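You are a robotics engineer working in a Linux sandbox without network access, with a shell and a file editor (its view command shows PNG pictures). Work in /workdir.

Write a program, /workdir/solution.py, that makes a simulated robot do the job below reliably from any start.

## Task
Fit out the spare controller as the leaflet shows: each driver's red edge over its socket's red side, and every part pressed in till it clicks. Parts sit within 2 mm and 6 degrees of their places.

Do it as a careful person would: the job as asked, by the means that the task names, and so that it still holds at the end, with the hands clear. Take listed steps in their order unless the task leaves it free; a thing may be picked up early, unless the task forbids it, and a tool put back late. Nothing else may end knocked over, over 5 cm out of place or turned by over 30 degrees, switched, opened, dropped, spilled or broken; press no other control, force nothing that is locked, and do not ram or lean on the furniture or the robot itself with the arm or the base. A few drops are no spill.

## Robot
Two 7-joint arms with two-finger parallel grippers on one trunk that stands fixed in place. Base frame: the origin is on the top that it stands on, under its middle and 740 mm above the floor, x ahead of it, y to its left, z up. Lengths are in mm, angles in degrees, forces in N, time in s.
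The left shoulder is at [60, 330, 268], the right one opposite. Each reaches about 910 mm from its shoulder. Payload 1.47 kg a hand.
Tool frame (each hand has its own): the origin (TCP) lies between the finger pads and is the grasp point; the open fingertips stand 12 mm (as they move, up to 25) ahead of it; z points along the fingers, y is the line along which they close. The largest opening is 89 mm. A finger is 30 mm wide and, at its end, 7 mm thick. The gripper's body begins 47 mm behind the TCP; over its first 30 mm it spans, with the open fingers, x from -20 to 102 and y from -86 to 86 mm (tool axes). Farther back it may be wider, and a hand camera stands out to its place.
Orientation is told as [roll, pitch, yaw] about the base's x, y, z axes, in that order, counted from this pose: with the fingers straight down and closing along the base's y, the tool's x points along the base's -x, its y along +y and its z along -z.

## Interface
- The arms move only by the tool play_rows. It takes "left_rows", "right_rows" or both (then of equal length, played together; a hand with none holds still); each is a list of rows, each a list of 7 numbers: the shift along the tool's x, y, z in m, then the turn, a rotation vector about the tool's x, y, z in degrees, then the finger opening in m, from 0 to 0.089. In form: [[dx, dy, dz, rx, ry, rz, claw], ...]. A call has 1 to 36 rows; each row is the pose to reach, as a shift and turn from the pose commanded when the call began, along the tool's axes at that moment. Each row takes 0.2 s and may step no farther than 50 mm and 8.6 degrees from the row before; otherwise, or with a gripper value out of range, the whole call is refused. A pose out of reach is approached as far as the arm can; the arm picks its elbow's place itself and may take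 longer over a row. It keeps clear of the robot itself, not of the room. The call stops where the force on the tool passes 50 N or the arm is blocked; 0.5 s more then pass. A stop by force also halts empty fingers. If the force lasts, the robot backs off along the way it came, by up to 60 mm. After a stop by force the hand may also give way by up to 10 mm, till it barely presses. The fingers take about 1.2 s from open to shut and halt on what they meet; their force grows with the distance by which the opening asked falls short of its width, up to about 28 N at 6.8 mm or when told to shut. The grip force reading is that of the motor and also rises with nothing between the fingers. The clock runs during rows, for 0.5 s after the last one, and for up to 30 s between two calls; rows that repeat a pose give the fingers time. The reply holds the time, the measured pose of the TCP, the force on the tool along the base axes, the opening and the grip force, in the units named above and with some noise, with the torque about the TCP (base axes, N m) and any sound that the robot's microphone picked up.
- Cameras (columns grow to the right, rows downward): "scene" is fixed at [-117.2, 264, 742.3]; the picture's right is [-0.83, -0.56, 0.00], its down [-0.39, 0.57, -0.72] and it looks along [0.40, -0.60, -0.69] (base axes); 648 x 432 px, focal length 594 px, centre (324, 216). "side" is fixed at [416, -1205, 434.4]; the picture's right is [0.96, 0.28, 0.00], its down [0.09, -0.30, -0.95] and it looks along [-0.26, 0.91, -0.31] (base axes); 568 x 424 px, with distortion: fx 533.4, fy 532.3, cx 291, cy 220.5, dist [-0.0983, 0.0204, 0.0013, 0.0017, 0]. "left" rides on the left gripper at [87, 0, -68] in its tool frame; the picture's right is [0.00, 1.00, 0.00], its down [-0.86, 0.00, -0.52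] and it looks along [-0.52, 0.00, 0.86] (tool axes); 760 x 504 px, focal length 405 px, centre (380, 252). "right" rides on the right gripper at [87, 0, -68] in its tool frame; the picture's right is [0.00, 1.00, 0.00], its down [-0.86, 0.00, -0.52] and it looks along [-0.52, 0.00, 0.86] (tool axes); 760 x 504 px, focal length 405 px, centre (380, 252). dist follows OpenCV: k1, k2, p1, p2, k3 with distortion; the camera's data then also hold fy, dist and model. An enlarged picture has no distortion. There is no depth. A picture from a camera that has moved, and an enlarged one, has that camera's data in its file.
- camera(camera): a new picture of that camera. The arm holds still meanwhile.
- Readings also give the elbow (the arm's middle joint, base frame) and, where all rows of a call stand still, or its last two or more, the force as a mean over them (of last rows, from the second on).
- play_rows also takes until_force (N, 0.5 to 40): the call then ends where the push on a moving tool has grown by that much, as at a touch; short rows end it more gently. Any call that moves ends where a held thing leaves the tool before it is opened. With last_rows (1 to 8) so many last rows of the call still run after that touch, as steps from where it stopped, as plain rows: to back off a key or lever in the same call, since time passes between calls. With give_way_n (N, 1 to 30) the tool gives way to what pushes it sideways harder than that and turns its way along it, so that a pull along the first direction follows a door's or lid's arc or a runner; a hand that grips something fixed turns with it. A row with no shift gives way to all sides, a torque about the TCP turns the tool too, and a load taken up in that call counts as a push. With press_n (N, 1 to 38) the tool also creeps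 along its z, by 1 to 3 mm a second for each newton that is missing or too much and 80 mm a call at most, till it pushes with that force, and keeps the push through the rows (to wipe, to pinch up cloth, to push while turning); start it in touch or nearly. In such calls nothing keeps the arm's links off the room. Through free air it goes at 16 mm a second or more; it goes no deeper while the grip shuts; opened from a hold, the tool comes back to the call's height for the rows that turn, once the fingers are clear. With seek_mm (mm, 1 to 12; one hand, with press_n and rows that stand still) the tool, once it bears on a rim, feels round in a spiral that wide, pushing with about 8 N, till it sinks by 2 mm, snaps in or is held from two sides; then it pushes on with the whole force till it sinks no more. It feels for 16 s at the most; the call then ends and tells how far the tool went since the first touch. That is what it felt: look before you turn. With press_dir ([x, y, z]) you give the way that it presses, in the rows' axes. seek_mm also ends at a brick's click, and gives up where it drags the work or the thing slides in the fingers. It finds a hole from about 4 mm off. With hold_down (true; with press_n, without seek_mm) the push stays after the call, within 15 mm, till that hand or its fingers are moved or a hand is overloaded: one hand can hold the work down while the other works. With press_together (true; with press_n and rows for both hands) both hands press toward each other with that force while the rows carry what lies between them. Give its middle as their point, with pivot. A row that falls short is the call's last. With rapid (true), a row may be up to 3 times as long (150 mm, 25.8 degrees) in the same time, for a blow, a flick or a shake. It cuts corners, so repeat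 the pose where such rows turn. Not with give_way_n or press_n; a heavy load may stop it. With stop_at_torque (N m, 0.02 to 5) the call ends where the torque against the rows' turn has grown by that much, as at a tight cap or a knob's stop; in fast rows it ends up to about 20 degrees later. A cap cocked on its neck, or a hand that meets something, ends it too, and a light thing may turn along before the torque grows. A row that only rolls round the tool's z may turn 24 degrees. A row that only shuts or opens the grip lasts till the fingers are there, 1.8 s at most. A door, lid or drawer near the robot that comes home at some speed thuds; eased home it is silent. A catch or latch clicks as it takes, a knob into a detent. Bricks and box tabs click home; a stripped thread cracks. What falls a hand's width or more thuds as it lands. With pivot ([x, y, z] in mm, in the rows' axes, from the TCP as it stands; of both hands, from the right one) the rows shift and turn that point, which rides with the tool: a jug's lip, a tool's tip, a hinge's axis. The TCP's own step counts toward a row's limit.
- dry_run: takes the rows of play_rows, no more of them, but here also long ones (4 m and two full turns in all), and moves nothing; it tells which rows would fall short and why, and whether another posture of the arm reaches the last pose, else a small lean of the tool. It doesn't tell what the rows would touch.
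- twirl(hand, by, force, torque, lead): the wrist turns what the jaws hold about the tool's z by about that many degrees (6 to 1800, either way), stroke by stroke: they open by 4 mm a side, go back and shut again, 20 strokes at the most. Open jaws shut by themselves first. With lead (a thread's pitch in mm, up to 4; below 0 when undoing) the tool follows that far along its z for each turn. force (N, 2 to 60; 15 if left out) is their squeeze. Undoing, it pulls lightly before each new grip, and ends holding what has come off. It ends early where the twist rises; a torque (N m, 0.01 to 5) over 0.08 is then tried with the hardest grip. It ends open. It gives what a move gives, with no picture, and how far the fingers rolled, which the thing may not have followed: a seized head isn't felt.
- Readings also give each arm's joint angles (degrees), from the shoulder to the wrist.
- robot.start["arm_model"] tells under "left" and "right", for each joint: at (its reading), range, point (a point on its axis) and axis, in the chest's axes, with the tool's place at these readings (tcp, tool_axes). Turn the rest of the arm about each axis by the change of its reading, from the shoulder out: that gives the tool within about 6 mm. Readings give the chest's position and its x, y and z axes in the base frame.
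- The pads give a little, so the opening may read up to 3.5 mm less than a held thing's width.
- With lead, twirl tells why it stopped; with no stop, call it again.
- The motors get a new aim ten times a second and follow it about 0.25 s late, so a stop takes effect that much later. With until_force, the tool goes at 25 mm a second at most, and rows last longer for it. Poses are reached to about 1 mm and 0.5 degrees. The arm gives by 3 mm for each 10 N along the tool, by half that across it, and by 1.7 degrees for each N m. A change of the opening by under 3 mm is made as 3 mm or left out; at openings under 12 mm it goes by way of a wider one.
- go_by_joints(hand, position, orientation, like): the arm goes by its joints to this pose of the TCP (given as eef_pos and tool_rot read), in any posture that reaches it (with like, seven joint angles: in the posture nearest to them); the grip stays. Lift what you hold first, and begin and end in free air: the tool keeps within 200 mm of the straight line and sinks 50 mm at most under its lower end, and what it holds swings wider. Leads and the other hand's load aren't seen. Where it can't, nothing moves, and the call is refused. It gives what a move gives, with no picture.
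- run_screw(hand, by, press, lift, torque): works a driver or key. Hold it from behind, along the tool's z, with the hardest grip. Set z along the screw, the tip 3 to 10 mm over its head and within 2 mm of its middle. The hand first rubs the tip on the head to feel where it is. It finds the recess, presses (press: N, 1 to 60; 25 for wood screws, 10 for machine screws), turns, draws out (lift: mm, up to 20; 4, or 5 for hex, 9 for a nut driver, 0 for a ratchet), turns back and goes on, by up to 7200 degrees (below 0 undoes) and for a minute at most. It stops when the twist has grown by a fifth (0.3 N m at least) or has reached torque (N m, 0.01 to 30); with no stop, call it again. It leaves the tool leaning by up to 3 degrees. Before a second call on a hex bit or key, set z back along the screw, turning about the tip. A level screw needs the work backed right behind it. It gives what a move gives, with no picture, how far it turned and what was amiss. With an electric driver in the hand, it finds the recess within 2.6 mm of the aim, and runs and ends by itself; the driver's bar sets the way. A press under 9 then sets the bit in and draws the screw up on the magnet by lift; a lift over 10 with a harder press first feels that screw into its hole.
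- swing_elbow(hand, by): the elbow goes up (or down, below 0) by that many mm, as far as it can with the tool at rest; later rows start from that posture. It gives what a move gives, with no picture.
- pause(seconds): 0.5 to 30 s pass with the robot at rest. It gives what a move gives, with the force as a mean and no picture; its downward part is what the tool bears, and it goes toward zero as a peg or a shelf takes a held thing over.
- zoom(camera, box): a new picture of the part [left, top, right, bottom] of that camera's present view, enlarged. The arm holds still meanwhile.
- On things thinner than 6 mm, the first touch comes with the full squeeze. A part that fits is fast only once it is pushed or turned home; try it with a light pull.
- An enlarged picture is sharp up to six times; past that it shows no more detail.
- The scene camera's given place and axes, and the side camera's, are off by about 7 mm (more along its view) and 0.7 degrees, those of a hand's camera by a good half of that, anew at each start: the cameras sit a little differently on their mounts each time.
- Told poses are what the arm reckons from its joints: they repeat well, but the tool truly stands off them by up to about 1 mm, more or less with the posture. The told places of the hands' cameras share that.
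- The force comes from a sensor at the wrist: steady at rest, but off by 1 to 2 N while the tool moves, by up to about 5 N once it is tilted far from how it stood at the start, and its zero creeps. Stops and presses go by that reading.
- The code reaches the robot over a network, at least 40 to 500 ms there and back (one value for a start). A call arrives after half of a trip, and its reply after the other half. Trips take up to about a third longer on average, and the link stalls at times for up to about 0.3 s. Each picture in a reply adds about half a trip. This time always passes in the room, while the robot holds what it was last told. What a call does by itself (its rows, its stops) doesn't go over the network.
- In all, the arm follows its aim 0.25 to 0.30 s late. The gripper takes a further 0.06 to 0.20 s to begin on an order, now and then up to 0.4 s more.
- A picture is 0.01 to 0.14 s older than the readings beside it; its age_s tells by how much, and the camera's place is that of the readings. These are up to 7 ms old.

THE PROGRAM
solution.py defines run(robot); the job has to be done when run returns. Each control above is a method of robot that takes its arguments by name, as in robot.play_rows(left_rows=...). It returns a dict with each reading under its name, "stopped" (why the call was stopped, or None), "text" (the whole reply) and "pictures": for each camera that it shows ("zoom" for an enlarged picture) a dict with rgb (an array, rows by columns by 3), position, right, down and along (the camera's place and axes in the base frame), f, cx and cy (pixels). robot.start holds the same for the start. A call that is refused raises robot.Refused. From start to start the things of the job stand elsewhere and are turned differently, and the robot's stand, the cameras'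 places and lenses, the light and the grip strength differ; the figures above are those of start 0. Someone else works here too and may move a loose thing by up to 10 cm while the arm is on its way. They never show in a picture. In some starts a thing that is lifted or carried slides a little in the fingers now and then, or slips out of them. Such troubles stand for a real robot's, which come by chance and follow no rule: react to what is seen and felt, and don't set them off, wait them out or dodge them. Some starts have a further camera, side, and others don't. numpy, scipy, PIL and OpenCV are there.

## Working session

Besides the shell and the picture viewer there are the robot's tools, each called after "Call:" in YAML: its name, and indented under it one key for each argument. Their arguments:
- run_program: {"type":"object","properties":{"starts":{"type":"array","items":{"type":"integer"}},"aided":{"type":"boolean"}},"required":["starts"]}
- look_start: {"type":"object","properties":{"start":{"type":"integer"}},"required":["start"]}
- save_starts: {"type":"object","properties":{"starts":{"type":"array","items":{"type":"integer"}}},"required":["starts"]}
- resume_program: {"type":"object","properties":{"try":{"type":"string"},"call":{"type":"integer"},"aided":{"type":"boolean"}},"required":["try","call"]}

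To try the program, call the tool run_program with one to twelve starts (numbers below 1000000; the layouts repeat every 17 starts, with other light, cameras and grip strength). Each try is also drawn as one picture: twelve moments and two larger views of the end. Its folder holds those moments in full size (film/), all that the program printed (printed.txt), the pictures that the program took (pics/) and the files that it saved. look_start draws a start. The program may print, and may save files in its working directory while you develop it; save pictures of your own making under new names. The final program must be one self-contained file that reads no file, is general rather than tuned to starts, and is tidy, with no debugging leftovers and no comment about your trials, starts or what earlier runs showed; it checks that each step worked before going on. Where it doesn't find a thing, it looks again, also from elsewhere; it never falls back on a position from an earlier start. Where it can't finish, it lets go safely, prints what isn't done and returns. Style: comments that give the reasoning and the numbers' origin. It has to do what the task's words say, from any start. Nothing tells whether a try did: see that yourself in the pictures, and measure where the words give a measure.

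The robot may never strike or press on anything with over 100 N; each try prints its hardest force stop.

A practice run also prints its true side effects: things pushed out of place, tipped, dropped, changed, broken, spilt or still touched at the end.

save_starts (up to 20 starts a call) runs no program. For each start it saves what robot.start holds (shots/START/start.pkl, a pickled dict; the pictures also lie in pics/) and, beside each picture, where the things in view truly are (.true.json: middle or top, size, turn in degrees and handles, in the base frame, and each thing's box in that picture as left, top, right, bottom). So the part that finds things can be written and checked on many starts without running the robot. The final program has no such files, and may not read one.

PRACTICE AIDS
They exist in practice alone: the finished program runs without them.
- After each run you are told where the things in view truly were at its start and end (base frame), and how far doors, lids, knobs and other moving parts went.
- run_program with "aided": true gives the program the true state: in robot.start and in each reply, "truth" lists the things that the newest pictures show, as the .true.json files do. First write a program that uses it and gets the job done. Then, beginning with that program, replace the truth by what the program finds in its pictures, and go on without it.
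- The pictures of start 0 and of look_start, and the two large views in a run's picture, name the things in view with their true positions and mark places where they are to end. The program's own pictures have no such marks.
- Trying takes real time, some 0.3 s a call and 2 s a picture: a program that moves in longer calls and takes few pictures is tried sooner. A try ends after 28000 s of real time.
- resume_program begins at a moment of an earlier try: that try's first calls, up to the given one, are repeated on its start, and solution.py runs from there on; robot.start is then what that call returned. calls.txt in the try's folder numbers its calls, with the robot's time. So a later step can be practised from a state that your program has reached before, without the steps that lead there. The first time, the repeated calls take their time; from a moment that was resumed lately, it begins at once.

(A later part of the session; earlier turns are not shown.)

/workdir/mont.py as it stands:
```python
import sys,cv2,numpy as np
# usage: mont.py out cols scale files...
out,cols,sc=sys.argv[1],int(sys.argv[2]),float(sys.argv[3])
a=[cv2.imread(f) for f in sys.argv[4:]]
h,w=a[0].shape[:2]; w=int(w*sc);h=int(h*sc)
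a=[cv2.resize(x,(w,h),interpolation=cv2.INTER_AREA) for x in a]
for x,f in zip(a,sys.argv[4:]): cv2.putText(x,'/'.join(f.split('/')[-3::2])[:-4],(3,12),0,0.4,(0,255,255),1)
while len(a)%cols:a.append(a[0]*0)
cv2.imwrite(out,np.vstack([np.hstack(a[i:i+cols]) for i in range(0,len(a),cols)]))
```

Call:
run_program:
  starts: [0,1,2,3,4,5,6,7,8]

```text
start 0: the program ran to its end; ended at 22 s after 16 calls; force stops 0; side effects: none; picture: runs/005_start0/film.png
truly, at the start (base frame, mm): blue stepper driver middle [137.0, -131.0, 16.0], turned -90.0 degrees; blue stepper driver middle [188.0, -80.0, 16.0], turned -90.0 degrees; blue stepper driver middle [241.0, -130.0, 16.0], turned -90.0 degrees; gold stepper driver middle [189.0, -130.0, 16.0], turned -90.0 degrees; gold stepper driver middle [136.0, -81.0, 16.0], turned -90.0 degrees; red fuse middle [283.0, -473.0, 15.0], turned -108.0 degrees; blue fuse middle [195.0, -444.0, 15.0], turned -108.0 degrees; yellow fuse middle [239.0, -458.0, 15.0], turned -108.0 degrees; bed relay middle [326.0, -487.0, 22.0], turned -108.0 degrees; fan bridge middle [391.0, -396.0, 22.0], turned -91.0 degrees; carriage leaflet middle [549.0, 188.0, 133.0], turned -90.0 degrees; carriage wheel middle [230.0, -12.0, 17.0], turned -90.0 degrees; thumb nut middle [266.0, 160.0, 41.0], turned -90.0 degrees; wheel stand middle [230.0, -12.0, 9.0], turned -90.0 degrees; carriage wheel middle [266.0, 160.0, 19.0], turned -90.0 degrees; front plate middle [236.0, 188.0, 38.0], turned -90.0 degrees
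truly, at the end (base frame, mm): blue stepper driver middle [137.0, -131.0, 16.0], turned -90.0 degrees; blue stepper driver middle [188.0, -80.0, 16.0], turned -90.0 degrees; blue stepper driver middle [241.0, -130.0, 16.0], turned -90.0 degrees; gold stepper driver middle [189.0, -130.0, 16.0], turned -90.0 degrees; gold stepper driver middle [136.0, -81.0, 16.0], turned -90.0 degrees; red fuse middle [283.0, -473.0, 15.0], turned -108.0 degrees; blue fuse middle [195.0, -444.0, 15.0], turned -108.0 degrees; yellow fuse middle [239.0, -458.0, 15.0], turned -108.0 degrees; bed relay middle [326.0, -487.0, 22.0], turned -108.0 degrees; fan bridge middle [391.0, -396.0, 22.0], turned -91.0 degrees; fuse stand middle [261.0, -466.0, 7.0], turned -108.0 degrees; controller leaflet middle [576.0, -372.0, 133.0], turned -92.0 degrees; carriage leaflet middle [549.0, 188.0, 133.0], turned -90.0 degrees; antistatic mat middle [188.0, -105.0, 2.0], turned -90.0 degrees; carriage wheel middle [230.0, -12.0, 17.0], turned -90.0 degrees; thumb nut middle [266.0, 160.0, 41.0], turned -90.0 degrees
[300.3, -559.9, 280.0] [0.3, 0.1, 90.3] [-56.7, -29.1, 10.7, 135.0, 5.1, 73.7, 41.0] [14.9, -243.1, 548.8]
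[350.1, -379.9, 250.3] [-0.3, 0.1, -179.9] [-24.6, -37.2, 12.0, 145.2, 7.9, 71.6, -17.6] [-59.0, -264.0, 533.0]
[319.4, -199.4, 159.9] [0.1, 0.0, 179.9] [-11.1, -38.6, 36.9, 156.2, 25.8, 59.1, 5.4] [-81.0, -270.0, 522.9]
[320.9, -569.4, 160.1] [0.1, 0.0, 180.0] [-39.1, -17.2, -3.4, 146.5, -1.4, 50.6, -41.3] [29.9, -309.0, 563.0]
[320.9, -380.0, 160.0] [0.0, 0.0, 180.0] [-25.2, -39.0, 14.4, 161.3, 10.7, 57.3, -19.7] [-65.9, -256.0, 528.1]
[300.8, -380.7, 130.3] [0.1, 0.0, -135.0] [-16.1, -40.1, 4.7, 167.9, 3.8, 52.2, -59.8] [-82.0, -285.0, 526.0]
[300.6, -380.5, 130.3] [-0.1, -0.1, 135.1] [-33.5, -42.7, 23.7, 167.2, 19.7, 54.7, 17.6] [-64.9, -222.1, 516.0]

start 1: the program ran to its end; ended at 20 s after 16 calls; force stops 0; side effects: none; picture: runs/005_start1/film.png
truly, at the start (base frame, mm): blue stepper driver middle [232.0, -239.0, 16.0], turned -86.0 degrees; blue stepper driver middle [281.0, -186.0, 16.0], turned -86.0 degrees; blue stepper driver middle [336.0, -232.0, 16.0], turned -86.0 degrees; gold stepper driver middle [284.0, -236.0, 16.0], turned -86.0 degrees; gold stepper driver middle [229.0, -190.0, 16.0], turned -86.0 degrees; red fuse middle [375.0, -568.0, 15.0], turned -73.0 degrees; blue fuse middle [287.0, -595.0, 15.0], turned -73.0 degrees; yellow fuse middle [331.0, -581.0, 15.0], turned -73.0 degrees; bed relay middle [419.0, -555.0, 22.0], turned -73.0 degrees; fan bridge middle [377.0, -378.0, 22.0], turned -60.0 degrees; carriage leaflet middle [549.0, 88.0, 133.0], turned -90.0 degrees; thumb nut middle [266.0, 60.0, 41.0], turned -90.0 degrees; controller leaflet middle [588.0, -387.0, 133.0], turned -95.0 degrees; fuse stand middle [353.0, -575.0, 7.0], turned -73.0 degrees; carriage wheel middle [230.0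, -112.0, 17.0], turned -90.0 degrees; wheel stand middle [230.0, -112.0, 9.0], turned -90.0 degrees
truly, at the end (base frame, mm): blue stepper driver middle [232.0, -239.0, 16.0], turned -86.0 degrees; blue stepper driver middle [281.0, -186.0, 16.0], turned -86.0 degrees; blue stepper driver middle [336.0, -232.0, 16.0], turned -86.0 degrees; gold stepper driver middle [284.0, -236.0, 16.0], turned -86.0 degrees; gold stepper driver middle [229.0, -190.0, 16.0], turned -86.0 degrees; red fuse middle [375.0, -568.0, 15.0], turned -73.0 degrees; blue fuse middle [287.0, -595.0, 15.0], turned -73.0 degrees; yellow fuse middle [331.0, -581.0, 15.0], turned -73.0 degrees; bed relay middle [419.0, -555.0, 22.0], turned -73.0 degrees; fan bridge middle [377.0, -378.0, 22.0], turned -60.0 degrees; antistatic mat middle [283.0, -211.0, 2.0], turned -86.0 degrees; carriage leaflet middle [549.0, 88.0, 133.0], turned -90.0 degrees; fuse stand middle [353.0, -575.0, 7.0], turned -73.0 degrees; controller leaflet middle [588.0, -387.0, 133.0], turned -95.0 degrees; carriage wheel middle [230.0, -112.0, 17.0], turned -90.0 degrees; thumb nut middle [266.0, 60.0, 41.0], turned -90.0 degrees
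[300.1, -560.5, 280.3] [0.1, -0.1, 90.0] [-38.6, -28.4, -4.2, 134.9, -2.1, 73.6, 48.2] [-15.0, -275.0, 550.9]
[350.2, -380.0, 249.8] [0.2, 0.1, 180.0] [-8.2, -36.3, -1.1, 145.4, -0.9, 70.8, -8.8] [-69.9, -311.9, 534.9]
[319.8, -199.8, 160.3] [0.2, 0.1, 179.9] [5.7, -33.6, 20.9, 157.1, 13.6, 55.4, 15.7] [-62.0, -322.9, 539.1]
[321.0, -569.8, 159.9] [0.2, 0.2, 179.8] [-21.5, -18.4, -20.7, 146.4, -8.3, 51.0, -35.8] [9.8, -330.0, 562.1]
[320.4, -380.7, 160.2] [0.1, 0.1, 179.8] [-10.3, -38.2, -0.7, 161.6, -0.6, 56.4, -10.3] [-78.0, -305.9, 531.0]
[300.7, -380.4, 130.3] [0.0, 0.0, -134.9] [-1.7, -40.5, -11.2, 167.6, -9.1, 52.7, -49.9] [-91.0, -336.0, 524.1]
[300.6, -380.6, 130.6] [-0.1, 0.0, 135.1] [-20.5, -40.5, 9.5, 167.7, 7.8, 52.6, 26.9] [-78.0, -269.1, 525.0]

start 2: the program ran to its end; ended at 20 s after 16 calls; force stops 0; side effects: none; picture: runs/005_start2/film.png
truly, at the start (base frame, mm): blue stepper driver middle [181.0, -239.0, 16.0], turned -96.0 degrees; blue stepper driver middle [238.0, -195.0, 16.0], turned -96.0 degrees; blue stepper driver middle [284.0, -251.0, 16.0], turned -96.0 degrees; gold stepper driver middle [232.0, -245.0, 16.0], turned -96.0 degrees; gold stepper driver middle [186.0, -190.0, 16.0], turned -96.0 degrees; red fuse middle [304.0, -584.0, 15.0], turned -113.0 degrees; blue fuse middle [219.0, -548.0, 15.0], turned -113.0 degrees; yellow fuse middle [261.0, -566.0, 15.0], turned -113.0 degrees; bed relay middle [346.0, -602.0, 22.0], turned -113.0 degrees; fan bridge middle [369.0, -406.0, 22.0], turned -87.0 degrees; carriage leaflet middle [549.0, 88.0, 133.0], turned -90.0 degrees; thumb nut middle [266.0, 60.0, 41.0], turned -90.0 degrees; carriage wheel middle [230.0, -112.0, 17.0], turned -90.0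 degrees; carriage wheel middle [266.0, 60.0, 19.0], turned -90.0 degrees; wheel stand middle [230.0, -112.0, 9.0], turned -90.0 degrees; controller leaflet middle [539.0, -379.0, 133.0], turned -82.0 degrees
truly, at the end (base frame, mm): blue stepper driver middle [181.0, -239.0, 16.0], turned -96.0 degrees; blue stepper driver middle [238.0, -195.0, 16.0], turned -96.0 degrees; blue stepper driver middle [284.0, -251.0, 16.0], turned -96.0 degrees; gold stepper driver middle [232.0, -245.0, 16.0], turned -96.0 degrees; gold stepper driver middle [186.0, -190.0, 16.0], turned -96.0 degrees; red fuse middle [304.0, -584.0, 15.0], turned -113.0 degrees; blue fuse middle [219.0, -548.0, 15.0], turned -113.0 degrees; yellow fuse middle [261.0, -566.0, 15.0], turned -113.0 degrees; bed relay middle [346.0, -602.0, 22.0], turned -113.0 degrees; fan bridge middle [369.0, -406.0, 22.0], turned -87.0 degrees; antistatic mat middle [235.0, -220.0, 2.0], turned -96.0 degrees; fuse stand middle [282.0, -575.0, 7.0], turned -113.0 degrees; controller leaflet middle [539.0, -379.0, 133.0], turned -82.0 degrees; carriage leaflet middle [549.0, 88.0, 133.0], turned -90.0 degrees; carriage wheel middle [230.0, -112.0, 17.0], turned -90.0 degrees; wheel stand middle [230.0, -112.0, 9.0], turned -90.0 degrees
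[300.6, -559.9, 280.0] [0.3, 0.2, 90.1] [-55.0, -28.9, 9.4, 135.0, 4.4, 73.6, 41.9] [11.8, -246.1, 549.9]
[349.9, -380.2, 249.7] [0.2, -0.2, -179.9] [-23.3, -36.8, 11.2, 145.1, 6.8, 71.5, -16.6] [-59.0, -268.1, 533.9]
[319.9, -200.0, 159.6] [0.1, -0.2, 179.9] [-9.1, -37.5, 34.9, 156.3, 24.0, 58.5, 6.8] [-78.1, -277.0, 527.2]
[320.3, -569.2, 159.8] [0.1, -0.2, 179.9] [-37.1, -17.3, -5.3, 146.4, -2.2, 50.8, -40.6] [28.1, -311.0, 563.1]
[319.8, -381.3, 160.2] [0.1, -0.2, 179.9] [-23.7, -38.8, 12.6, 161.3, 9.2, 57.3, -18.7] [-66.9, -262.0, 527.8]
[300.1, -380.4, 129.8] [0.1, -0.1, -135.0] [-14.6, -40.1, 3.2, 168.0, 2.4, 52.1, -58.7] [-82.9, -290.2, 526.1]
[300.0, -379.8, 130.1] [0.2, -0.1, 135.0] [-32.0, -42.4, 22.4, 167.3, 18.4, 54.5, 19.0] [-65.9, -227.1, 517.0]

start 3: the program ran to its end; ended at 25 s after 16 calls; force stops 0; side effects: none; picture: runs/005_start3/film.png
truly, at the start (base frame, mm): blue stepper driver middle [241.0, -240.0, 16.0], turned -100.0 degrees; blue stepper driver middle [301.0, -199.0, 16.0], turned -100.0 degrees; blue stepper driver middle [343.0, -258.0, 16.0], turned -100.0 degrees; gold stepper driver middle [292.0, -249.0, 16.0], turned -100.0 degrees; gold stepper driver middle [250.0, -190.0, 16.0], turned -100.0 degrees; red fuse middle [171.0, -607.0, 15.0], turned -104.0 degrees; blue fuse middle [81.0, -584.0, 15.0], turned -104.0 degrees; yellow fuse middle [126.0, -596.0, 15.0], turned -104.0 degrees; bed relay middle [215.0, -618.0, 22.0], turned -104.0 degrees; fan bridge middle [314.0, -430.0, 22.0], turned -108.0 degrees; carriage leaflet middle [549.0, 88.0, 133.0], turned -90.0 degrees; thumb nut middle [266.0, 60.0, 41.0], turned -90.0 degrees; carriage wheel middle [266.0, 60.0, 19.0], turned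 -90.0 degrees; carriage wheel middle [230.0, -112.0, 17.0], turned -90.0 degrees; thumb nut middle [266.0, 116.0, 41.0], turned -90.0 degrees; front plate middle [236.0, 88.0, 38.0], turned -90.0 degrees
truly, at the end (base frame, mm): blue stepper driver middle [241.0, -240.0, 16.0], turned -100.0 degrees; blue stepper driver middle [301.0, -199.0, 16.0], turned -100.0 degrees; blue stepper driver middle [343.0, -258.0, 16.0], turned -100.0 degrees; gold stepper driver middle [292.0, -249.0, 16.0], turned -100.0 degrees; gold stepper driver middle [250.0, -190.0, 16.0], turned -100.0 degrees; red fuse middle [171.0, -607.0, 15.0], turned -104.0 degrees; blue fuse middle [81.0, -584.0, 15.0], turned -104.0 degrees; yellow fuse middle [126.0, -596.0, 15.0], turned -104.0 degrees; bed relay middle [215.0, -618.0, 22.0], turned -104.0 degrees; fan bridge middle [314.0, -430.0, 22.0], turned -108.0 degrees; antistatic mat middle [296.0, -224.0, 2.0], turned -100.0 degrees; carriage leaflet middle [549.0, 88.0, 133.0], turned -90.0 degrees; controller leaflet middle [534.0, -458.0, 133.0], turned -99.0 degrees; thumb nut middle [266.0, 60.0, 41.0], turned -90.0 degrees; fuse stand middle [148.0, -601.0, 7.0], turned -104.0 degrees; carriage wheel middle [230.0, -112.0, 17.0], turned -90.0 degrees
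[300.3, -559.5, 280.2] [-0.1, -0.1, 90.1] [-48.7, -28.7, 4.0, 135.2, 2.1, 73.4, 44.1] [0.1, -255.8, 550.1]
[349.4, -379.5, 249.9] [0.3, -0.1, 179.9] [-18.3, -36.6, 7.2, 145.3, 4.2, 71.2, -13.7] [-64.0, -282.1, 533.9]
[319.9, -200.1, 159.9] [0.2, 0.0, -179.9] [-4.4, -36.0, 30.6, 156.6, 20.7, 57.2, 9.5] [-73.0, -293.2, 532.0]
[320.5, -569.4, 159.8] [0.1, 0.0, -179.9] [-32.0, -17.5, -10.4, 146.5, -4.1, 50.7, -39.4] [22.2, -316.9, 562.9]
[320.6, -379.5, 160.6] [0.1, 0.0, -179.9] [-19.6, -38.5, 8.9, 161.4, 6.5, 56.9, -16.3] [-71.2, -274.9, 530.0]
[300.7, -380.2, 130.3] [0.1, -0.1, -134.8] [-10.1, -40.0, -1.8, 167.9, -1.6, 52.1, -55.7] [-85.9, -306.0, 526.1]
[300.4, -380.1, 130.2] [0.0, -0.2, 134.9] [-28.1, -41.5, 18.0, 167.4, 14.9, 53.7, 21.7] [-69.9, -242.0, 520.8]

start 4: the program ran to its end; ended at 20 s after 16 calls; force stops 0; side effects: none; picture: runs/005_start4/film.png
truly, at the start (base frame, mm): blue stepper driver middle [193.0, -248.0, 16.0], turned -95.0 degrees; blue stepper driver middle [249.0, -203.0, 16.0], turned -95.0 degrees; blue stepper driver middle [297.0, -257.0, 16.0], turned -95.0 degrees; gold stepper driver middle [245.0, -252.0, 16.0], turned -95.0 degrees; gold stepper driver middle [198.0, -198.0, 16.0], turned -95.0 degrees; red fuse middle [336.0, -573.0, 15.0], turned -92.0 degrees; blue fuse middle [244.0, -569.0, 15.0], turned -92.0 degrees; yellow fuse middle [290.0, -571.0, 15.0], turned -92.0 degrees; bed relay middle [382.0, -575.0, 22.0], turned -92.0 degrees; fan bridge middle [375.0, -411.0, 22.0], turned -99.0 degrees; carriage leaflet middle [549.0, 88.0, 133.0], turned -90.0 degrees; thumb nut middle [266.0, 60.0, 41.0], turned -90.0 degrees; thumb nut middle [266.0, 116.0, 41.0], turned -90.0 degrees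; carriage wheel middle [266.0, 60.0, 19.0], turned -90.0 degrees; front plate middle [236.0, 88.0, 38.0], turned -90.0 degrees; carriage wheel middle [230.0, -112.0, 17.0], turned -90.0 degrees
truly, at the end (base frame, mm): blue stepper driver middle [193.0, -248.0, 16.0], turned -95.0 degrees; blue stepper driver middle [249.0, -203.0, 16.0], turned -95.0 degrees; blue stepper driver middle [297.0, -257.0, 16.0], turned -95.0 degrees; gold stepper driver middle [245.0, -252.0, 16.0], turned -95.0 degrees; gold stepper driver middle [198.0, -198.0, 16.0], turned -95.0 degrees; red fuse middle [336.0, -573.0, 15.0], turned -92.0 degrees; blue fuse middle [244.0, -569.0, 15.0], turned -92.0 degrees; yellow fuse middle [290.0, -571.0, 15.0], turned -92.0 degrees; bed relay middle [382.0, -575.0, 22.0], turned -92.0 degrees; fan bridge middle [375.0, -411.0, 22.0], turned -99.0 degrees; antistatic mat middle [247.0, -227.0, 2.0], turned -95.0 degrees; fuse stand middle [313.0, -572.0, 7.0], turned -92.0 degrees; controller leaflet middle [547.0, -456.0, 133.0], turned -90.0 degrees; carriage leaflet middle [549.0, 88.0, 133.0], turned -90.0 degrees; carriage wheel middle [230.0, -112.0, 17.0], turned -90.0 degrees; wheel stand middle [230.0, -112.0, 9.0], turned -90.0 degrees
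[300.1, -559.2, 279.2] [0.4, 0.2, 90.2] [-57.4, -29.2, 11.5, 135.2, 5.4, 73.7, 41.0] [16.0, -241.9, 549.0]
[350.0, -379.2, 249.9] [0.2, 0.0, -179.9] [-25.2, -37.3, 12.9, 145.2, 8.0, 71.5, -17.5] [-59.1, -261.1, 532.1]
[319.5, -199.7, 159.5] [0.3, 0.0, 179.9] [-11.5, -38.8, 37.4, 156.2, 25.9, 59.1, 5.4] [-82.0, -268.9, 523.1]
[320.8, -568.3, 159.6] [0.2, 0.0, 180.0] [-39.6, -17.4, -2.7, 146.7, -1.2, 50.6, -41.4] [30.1, -308.2, 563.0]
[319.6, -379.6, 159.6] [0.1, 0.0, 180.0] [-25.5, -39.4, 14.9, 161.6, 11.0, 57.4, -19.9] [-66.9, -254.9, 527.1]
[300.2, -379.3, 129.0] [0.0, -0.1, -134.9] [-16.4, -40.1, 5.4, 168.1, 4.3, 52.1, -60.0] [-81.8, -283.0, 526.1]
[299.9, -379.7, 129.3] [0.1, -0.1, 135.0] [-33.7, -43.0, 24.3, 167.4, 20.1, 54.8, 17.6] [-65.1, -221.1, 514.8]

start 5: the program ran to its end; ended at 23 s after 16 calls; force stops 0; side effects: none; picture: runs/005_start5/film.png
truly, at the start (base frame, mm): blue stepper driver middle [134.0, -230.0, 16.0], turned -101.0 degrees; blue stepper driver middle [194.0, -191.0, 16.0], turned -101.0 degrees; blue stepper driver middle [236.0, -250.0, 16.0], turned -101.0 degrees; gold stepper driver middle [185.0, -240.0, 16.0], turned -101.0 degrees; gold stepper driver middle [143.0, -181.0, 16.0], turned -101.0 degrees; red fuse middle [234.0, -578.0, 15.0], turned -86.0 degrees; blue fuse middle [142.0, -585.0, 15.0], turned -86.0 degrees; yellow fuse middle [188.0, -582.0, 15.0], turned -86.0 degrees; bed relay middle [280.0, -575.0, 22.0], turned -86.0 degrees; fan bridge middle [342.0, -405.0, 22.0], turned -90.0 degrees; carriage leaflet middle [549.0, 88.0, 133.0], turned -90.0 degrees; thumb nut middle [266.0, 60.0, 41.0], turned -90.0 degrees; carriage wheel middle [230.0, -112.0, 17.0], turned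 -90.0 degrees; wheel stand middle [230.0, -112.0, 9.0], turned -90.0 degrees; front plate middle [236.0, 88.0, 38.0], turned -90.0 degrees; thumb nut middle [266.0, 116.0, 41.0], turned -90.0 degrees
truly, at the end (base frame, mm): blue stepper driver middle [134.0, -230.0, 16.0], turned -101.0 degrees; blue stepper driver middle [194.0, -191.0, 16.0], turned -101.0 degrees; blue stepper driver middle [236.0, -250.0, 16.0], turned -101.0 degrees; gold stepper driver middle [185.0, -240.0, 16.0], turned -101.0 degrees; gold stepper driver middle [143.0, -181.0, 16.0], turned -101.0 degrees; red fuse middle [234.0, -578.0, 15.0], turned -86.0 degrees; blue fuse middle [142.0, -585.0, 15.0], turned -86.0 degrees; yellow fuse middle [188.0, -582.0, 15.0], turned -86.0 degrees; bed relay middle [280.0, -575.0, 22.0], turned -86.0 degrees; fan bridge middle [342.0, -405.0, 22.0], turned -90.0 degrees; controller leaflet middle [512.0, -480.0, 133.0], turned -92.0 degrees; antistatic mat middle [190.0, -216.0, 2.0], turned -101.0 degrees; fuse stand middle [211.0, -580.0, 7.0], turned -86.0 degrees; carriage wheel middle [230.0, -112.0, 17.0], turned -90.0 degrees; wheel stand middle [230.0, -112.0, 9.0], turned -90.0 degrees; carriage leaflet middle [549.0, 88.0, 133.0], turned -90.0 degrees
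[300.2, -559.9, 279.1] [0.0, -0.1, 90.2] [-57.3, -29.1, 11.0, 135.2, 5.6, 73.6, 40.6] [16.0, -243.1, 548.9]
[349.9, -379.2, 249.7] [0.2, 0.0, -180.0] [-25.0, -37.3, 12.7, 145.3, 7.9, 71.5, -17.4] [-59.1, -261.8, 532.1]
[319.7, -200.3, 159.4] [0.2, 0.0, 179.9] [-10.6, -38.4, 36.4, 156.4, 25.2, 58.8, 5.8] [-80.0, -271.9, 524.0]
[320.7, -568.5, 160.5] [0.2, 0.0, 179.9] [-39.7, -17.4, -2.6, 146.6, -1.1, 50.7, -41.4] [28.9, -308.0, 563.0]
[320.5, -380.4, 159.5] [0.1, 0.1, 179.9] [-25.6, -39.2, 14.7, 161.4, 10.9, 57.2, -19.9] [-65.8, -255.0, 526.8]
[300.2, -380.1, 129.2] [0.1, 0.0, -134.8] [-16.1, -40.2, 4.9, 168.1, 3.9, 52.0, -60.0] [-81.9, -284.0, 525.9]
[300.4, -380.3, 129.5] [0.1, -0.1, 135.1] [-33.6, -42.6, 24.0, 167.2, 19.7, 54.7, 17.6] [-64.0, -222.1, 516.1]

start 6: the program ran to its end; ended at 22 s after 16 calls; force stops 0; side effects: none; picture: runs/005_start6/film.png
truly, at the start (base frame, mm): blue stepper driver middle [284.0, -258.0, 16.0], turned -91.0 degrees; blue stepper driver middle [337.0, -209.0, 16.0], turned -91.0 degrees; blue stepper driver middle [388.0, -260.0, 16.0], turned -91.0 degrees; gold stepper driver middle [336.0, -259.0, 16.0], turned -91.0 degrees; gold stepper driver middle [285.0, -208.0, 16.0], turned -91.0 degrees; red fuse middle [207.0, -599.0, 15.0], turned -91.0 degrees; blue fuse middle [115.0, -597.0, 15.0], turned -91.0 degrees; yellow fuse middle [161.0, -598.0, 15.0], turned -91.0 degrees; bed relay middle [253.0, -600.0, 22.0], turned -91.0 degrees; fan bridge middle [366.0, -442.0, 22.0], turned -121.0 degrees; carriage leaflet middle [549.0, 88.0, 133.0], turned -90.0 degrees; thumb nut middle [266.0, 60.0, 41.0], turned -90.0 degrees; fuse stand middle [184.0, -599.0, 7.0], turned -91.0 degrees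; thumb nut middle [266.0, 116.0, 41.0], turned -90.0 degrees; carriage wheel middle [266.0, 60.0, 19.0], turned -90.0 degrees; front plate middle [236.0, 88.0, 38.0], turned -90.0 degrees
truly, at the end (base frame, mm): blue stepper driver middle [284.0, -258.0, 16.0], turned -91.0 degrees; blue stepper driver middle [337.0, -209.0, 16.0], turned -91.0 degrees; blue stepper driver middle [388.0, -260.0, 16.0], turned -91.0 degrees; gold stepper driver middle [336.0, -259.0, 16.0], turned -91.0 degrees; gold stepper driver middle [285.0, -208.0, 16.0], turned -91.0 degrees; red fuse middle [207.0, -599.0, 15.0], turned -91.0 degrees; blue fuse middle [115.0, -597.0, 15.0], turned -91.0 degrees; yellow fuse middle [161.0, -598.0, 15.0], turned -91.0 degrees; bed relay middle [253.0, -600.0, 22.0], turned -91.0 degrees; fan bridge middle [366.0, -442.0, 22.0], turned -121.0 degrees; antistatic mat middle [337.0, -234.0, 2.0], turned -91.0 degrees; fuse stand middle [184.0, -599.0, 7.0], turned -91.0 degrees; carriage wheel middle [230.0, -112.0, 17.0], turned -90.0 degrees; controller leaflet middle [587.0, -488.0, 133.0], turned -83.0 degrees; wheel stand middle [230.0, -112.0, 9.0], turned -90.0 degrees; carriage leaflet middle [549.0, 88.0, 133.0], turned -90.0 degrees
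[300.9, -559.8, 280.2] [0.2, 0.3, 90.0] [-57.3, -29.2, 11.3, 135.1, 5.4, 73.6, 41.2] [15.9, -242.1, 549.0]
[349.5, -380.0, 249.5] [-0.1, -0.2, -179.9] [-25.0, -37.0, 12.5, 145.1, 7.9, 71.6, -17.7] [-58.0, -262.0, 533.1]
[319.8, -199.8, 159.5] [0.0, -0.2, 180.0] [-11.6, -38.6, 37.3, 156.2, 26.1, 59.2, 5.0] [-80.8, -269.1, 523.1]
[319.9, -570.5, 159.8] [0.0, 0.0, -180.0] [-39.7, -17.2, -3.1, 146.4, -1.1, 50.7, -42.0] [30.0, -308.9, 562.8]
[319.2, -380.3, 160.2] [0.2, 0.0, -179.9] [-25.6, -39.5, 14.9, 161.5, 11.0, 57.5, -20.1] [-67.2, -253.9, 526.0]
[300.2, -380.3, 129.7] [-0.1, -0.1, -134.9] [-16.3, -40.0, 5.0, 167.9, 4.1, 52.2, -60.1] [-81.0, -283.9, 525.9]
[299.9, -380.2, 129.6] [-0.1, -0.1, 134.9] [-33.8, -42.9, 24.2, 167.4, 20.1, 54.8, 17.5] [-64.9, -221.1, 515.1]

start 7: the program ran to its end; ended at 24 s after 16 calls; force stops 0; side effects: none; picture: runs/005_start7/film.png
truly, at the start (base frame, mm): blue stepper driver middle [180.0, -141.0, 16.0], turned -101.0 degrees; blue stepper driver middle [241.0, -102.0, 16.0], turned -101.0 degrees; blue stepper driver middle [282.0, -161.0, 16.0], turned -101.0 degrees; gold stepper driver middle [231.0, -151.0, 16.0], turned -101.0 degrees; gold stepper driver middle [189.0, -92.0, 16.0], turned -101.0 degrees; red fuse middle [307.0, -525.0, 15.0], turned -114.0 degrees; blue fuse middle [223.0, -487.0, 15.0], turned -114.0 degrees; yellow fuse middle [265.0, -506.0, 15.0], turned -114.0 degrees; bed relay middle [349.0, -544.0, 22.0], turned -114.0 degrees; fan bridge middle [331.0, -320.0, 22.0], turned -88.0 degrees; carriage leaflet middle [549.0, 188.0, 133.0], turned -90.0 degrees; carriage wheel middle [230.0, -12.0, 17.0], turned -90.0 degrees; thumb nut middle [266.0, 160.0, 41.0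], turned -90.0 degrees; wheel stand middle [230.0, -12.0, 9.0], turned -90.0 degrees; carriage wheel middle [266.0, 160.0, 19.0], turned -90.0 degrees; antistatic mat middle [236.0, -127.0, 2.0], turned -101.0 degrees
truly, at the end (base frame, mm): blue stepper driver middle [180.0, -141.0, 16.0], turned -101.0 degrees; blue stepper driver middle [241.0, -102.0, 16.0], turned -101.0 degrees; blue stepper driver middle [282.0, -161.0, 16.0], turned -101.0 degrees; gold stepper driver middle [231.0, -151.0, 16.0], turned -101.0 degrees; gold stepper driver middle [189.0, -92.0, 16.0], turned -101.0 degrees; red fuse middle [307.0, -525.0, 15.0], turned -114.0 degrees; blue fuse middle [223.0, -487.0, 15.0], turned -114.0 degrees; yellow fuse middle [265.0, -506.0, 15.0], turned -114.0 degrees; bed relay middle [349.0, -544.0, 22.0], turned -114.0 degrees; fan bridge middle [331.0, -320.0, 22.0], turned -88.0 degrees; fuse stand middle [286.0, -515.0, 7.0], turned -114.0 degrees; controller leaflet middle [531.0, -363.0, 133.0], turned -85.0 degrees; carriage leaflet middle [549.0, 188.0, 133.0], turned -90.0 degrees; antistatic mat middle [236.0, -127.0, 2.0], turned -101.0 degrees; carriage wheel middle [230.0, -12.0, 17.0], turned -90.0 degrees; thumb nut middle [266.0, 160.0, 41.0], turned -90.0 degrees
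[299.7, -558.8, 280.1] [0.3, -0.1, 90.0] [-56.9, -29.1, 10.9, 135.0, 5.4, 74.0, 41.1] [15.0, -243.1, 549.1]
[349.6, -379.6, 249.4] [-0.1, -0.1, -179.7] [-24.7, -37.1, 12.2, 145.2, 7.8, 71.5, -17.7] [-59.1, -263.0, 533.1]
[319.0, -199.3, 159.7] [0.0, -0.1, -179.8] [-10.3, -38.3, 36.1, 156.4, 25.4, 58.8, 5.5] [-80.0, -273.1, 524.1]
[319.3, -571.3, 159.5] [-0.4, -0.1, -179.9] [-39.7, -16.9, -3.3, 146.1, -0.9, 51.1, -42.4] [31.0, -310.2, 563.8]
[319.4, -379.9, 159.5] [0.1, 0.0, -179.9] [-25.6, -39.4, 14.8, 161.5, 11.0, 57.4, -20.1] [-67.0, -254.0, 527.0]
[299.6, -380.1, 130.1] [-0.2, -0.1, -134.8] [-16.4, -40.1, 5.1, 167.8, 4.2, 52.4, -60.3] [-81.0, -283.0, 526.0]
[299.3, -379.7, 129.8] [0.0, -0.1, 135.0] [-33.8, -43.1, 24.3, 167.4, 20.2, 54.9, 17.4] [-65.0, -219.9, 515.0]

start 8: the program ran to its end; ended at 26 s after 16 calls; force stops 0; side effects: none; picture: runs/005_start8/film.png
truly, at the start (base frame, mm): blue stepper driver middle [139.0, -252.0, 16.0], turned -98.0 degrees; blue stepper driver middle [197.0, -209.0, 16.0], turned -98.0 degrees; blue stepper driver middle [242.0, -266.0, 16.0], turned -98.0 degrees; gold stepper driver middle [190.0, -259.0, 16.0], turned -98.0 degrees; gold stepper driver middle [146.0, -202.0, 16.0], turned -98.0 degrees; red fuse middle [182.0, -569.0, 15.0], turned -80.0 degrees; blue fuse middle [92.0, -585.0, 15.0], turned -80.0 degrees; yellow fuse middle [137.0, -577.0, 15.0], turned -80.0 degrees; bed relay middle [228.0, -561.0, 22.0], turned -80.0 degrees; fan bridge middle [383.0, -342.0, 22.0], turned -117.0 degrees; carriage leaflet middle [549.0, 88.0, 133.0], turned -90.0 degrees; thumb nut middle [266.0, 60.0, 41.0], turned -90.0 degrees; fuse stand middle [160.0, -573.0, 7.0], turned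 -80.0 degrees; thumb nut middle [266.0, 116.0, 41.0], turned -90.0 degrees; front plate middle [236.0, 88.0, 38.0], turned -90.0 degrees; carriage wheel middle [230.0, -112.0, 17.0], turned -90.0 degrees
truly, at the end (base frame, mm): blue stepper driver middle [139.0, -252.0, 16.0], turned -98.0 degrees; blue stepper driver middle [197.0, -209.0, 16.0], turned -98.0 degrees; blue stepper driver middle [242.0, -266.0, 16.0], turned -98.0 degrees; gold stepper driver middle [190.0, -259.0, 16.0], turned -98.0 degrees; gold stepper driver middle [146.0, -202.0, 16.0], turned -98.0 degrees; red fuse middle [182.0, -569.0, 15.0], turned -80.0 degrees; blue fuse middle [92.0, -585.0, 15.0], turned -80.0 degrees; yellow fuse middle [137.0, -577.0, 15.0], turned -80.0 degrees; bed relay middle [228.0, -561.0, 22.0], turned -80.0 degrees; fan bridge middle [383.0, -342.0, 22.0], turned -117.0 degrees; antistatic mat middle [194.0, -234.0, 2.0], turned -98.0 degrees; fuse stand middle [160.0, -573.0, 7.0], turned -80.0 degrees; controller leaflet middle [582.0, -381.0, 133.0], turned -90.0 degrees; carriage wheel middle [230.0, -112.0, 17.0], turned -90.0 degrees; wheel stand middle [230.0, -112.0, 9.0], turned -90.0 degrees; carriage leaflet middle [549.0, 88.0, 133.0], turned -90.0 degrees
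[300.4, -559.8, 279.9] [-0.1, 0.1, 90.1] [-48.6, -28.7, 4.0, 135.2, 2.0, 73.3, 44.3] [0.1, -257.1, 550.1]
[349.8, -379.7, 250.0] [0.1, -0.3, -179.9] [-17.9, -36.4, 6.8, 145.1, 4.1, 71.3, -13.8] [-63.0, -284.1, 535.1]
[319.5, -199.6, 159.7] [0.2, -0.2, 179.9] [-4.1, -35.7, 30.3, 156.5, 20.4, 57.3, 9.9] [-72.1, -293.9, 531.8]
[319.5, -570.5, 160.0] [0.0, 0.0, 179.9] [-31.6, -17.5, -11.0, 146.4, -4.2, 50.9, -39.4] [21.0, -318.2, 563.1]
[319.5, -380.4, 159.4] [0.2, 0.1, -180.0] [-19.4, -38.7, 8.6, 161.7, 6.3, 56.7, -16.1] [-71.9, -275.1, 528.8]
[299.4, -379.9, 130.2] [0.1, 0.1, -134.6] [-9.8, -40.5, -2.2, 168.1, -1.8, 52.2, -55.7] [-87.9, -305.9, 525.0]
[299.8, -380.0, 129.8] [0.0, 0.0, 135.0] [-27.8, -41.7, 17.7, 167.7, 14.6, 53.5, 21.8] [-72.0, -243.0, 520.1]
```

```bash
cd /workdir; sed -i 's/    def J(r): print.*/    def J(r): pass/' solution.py
python3 mont.py pics/m1.png 3 0.85 $(for i in 0 1 2 3 4 5 6 7 8; do ls runs/005_start$i/pics/*_right.png | sed -n 2p; done)
```

```text
(no output)
```

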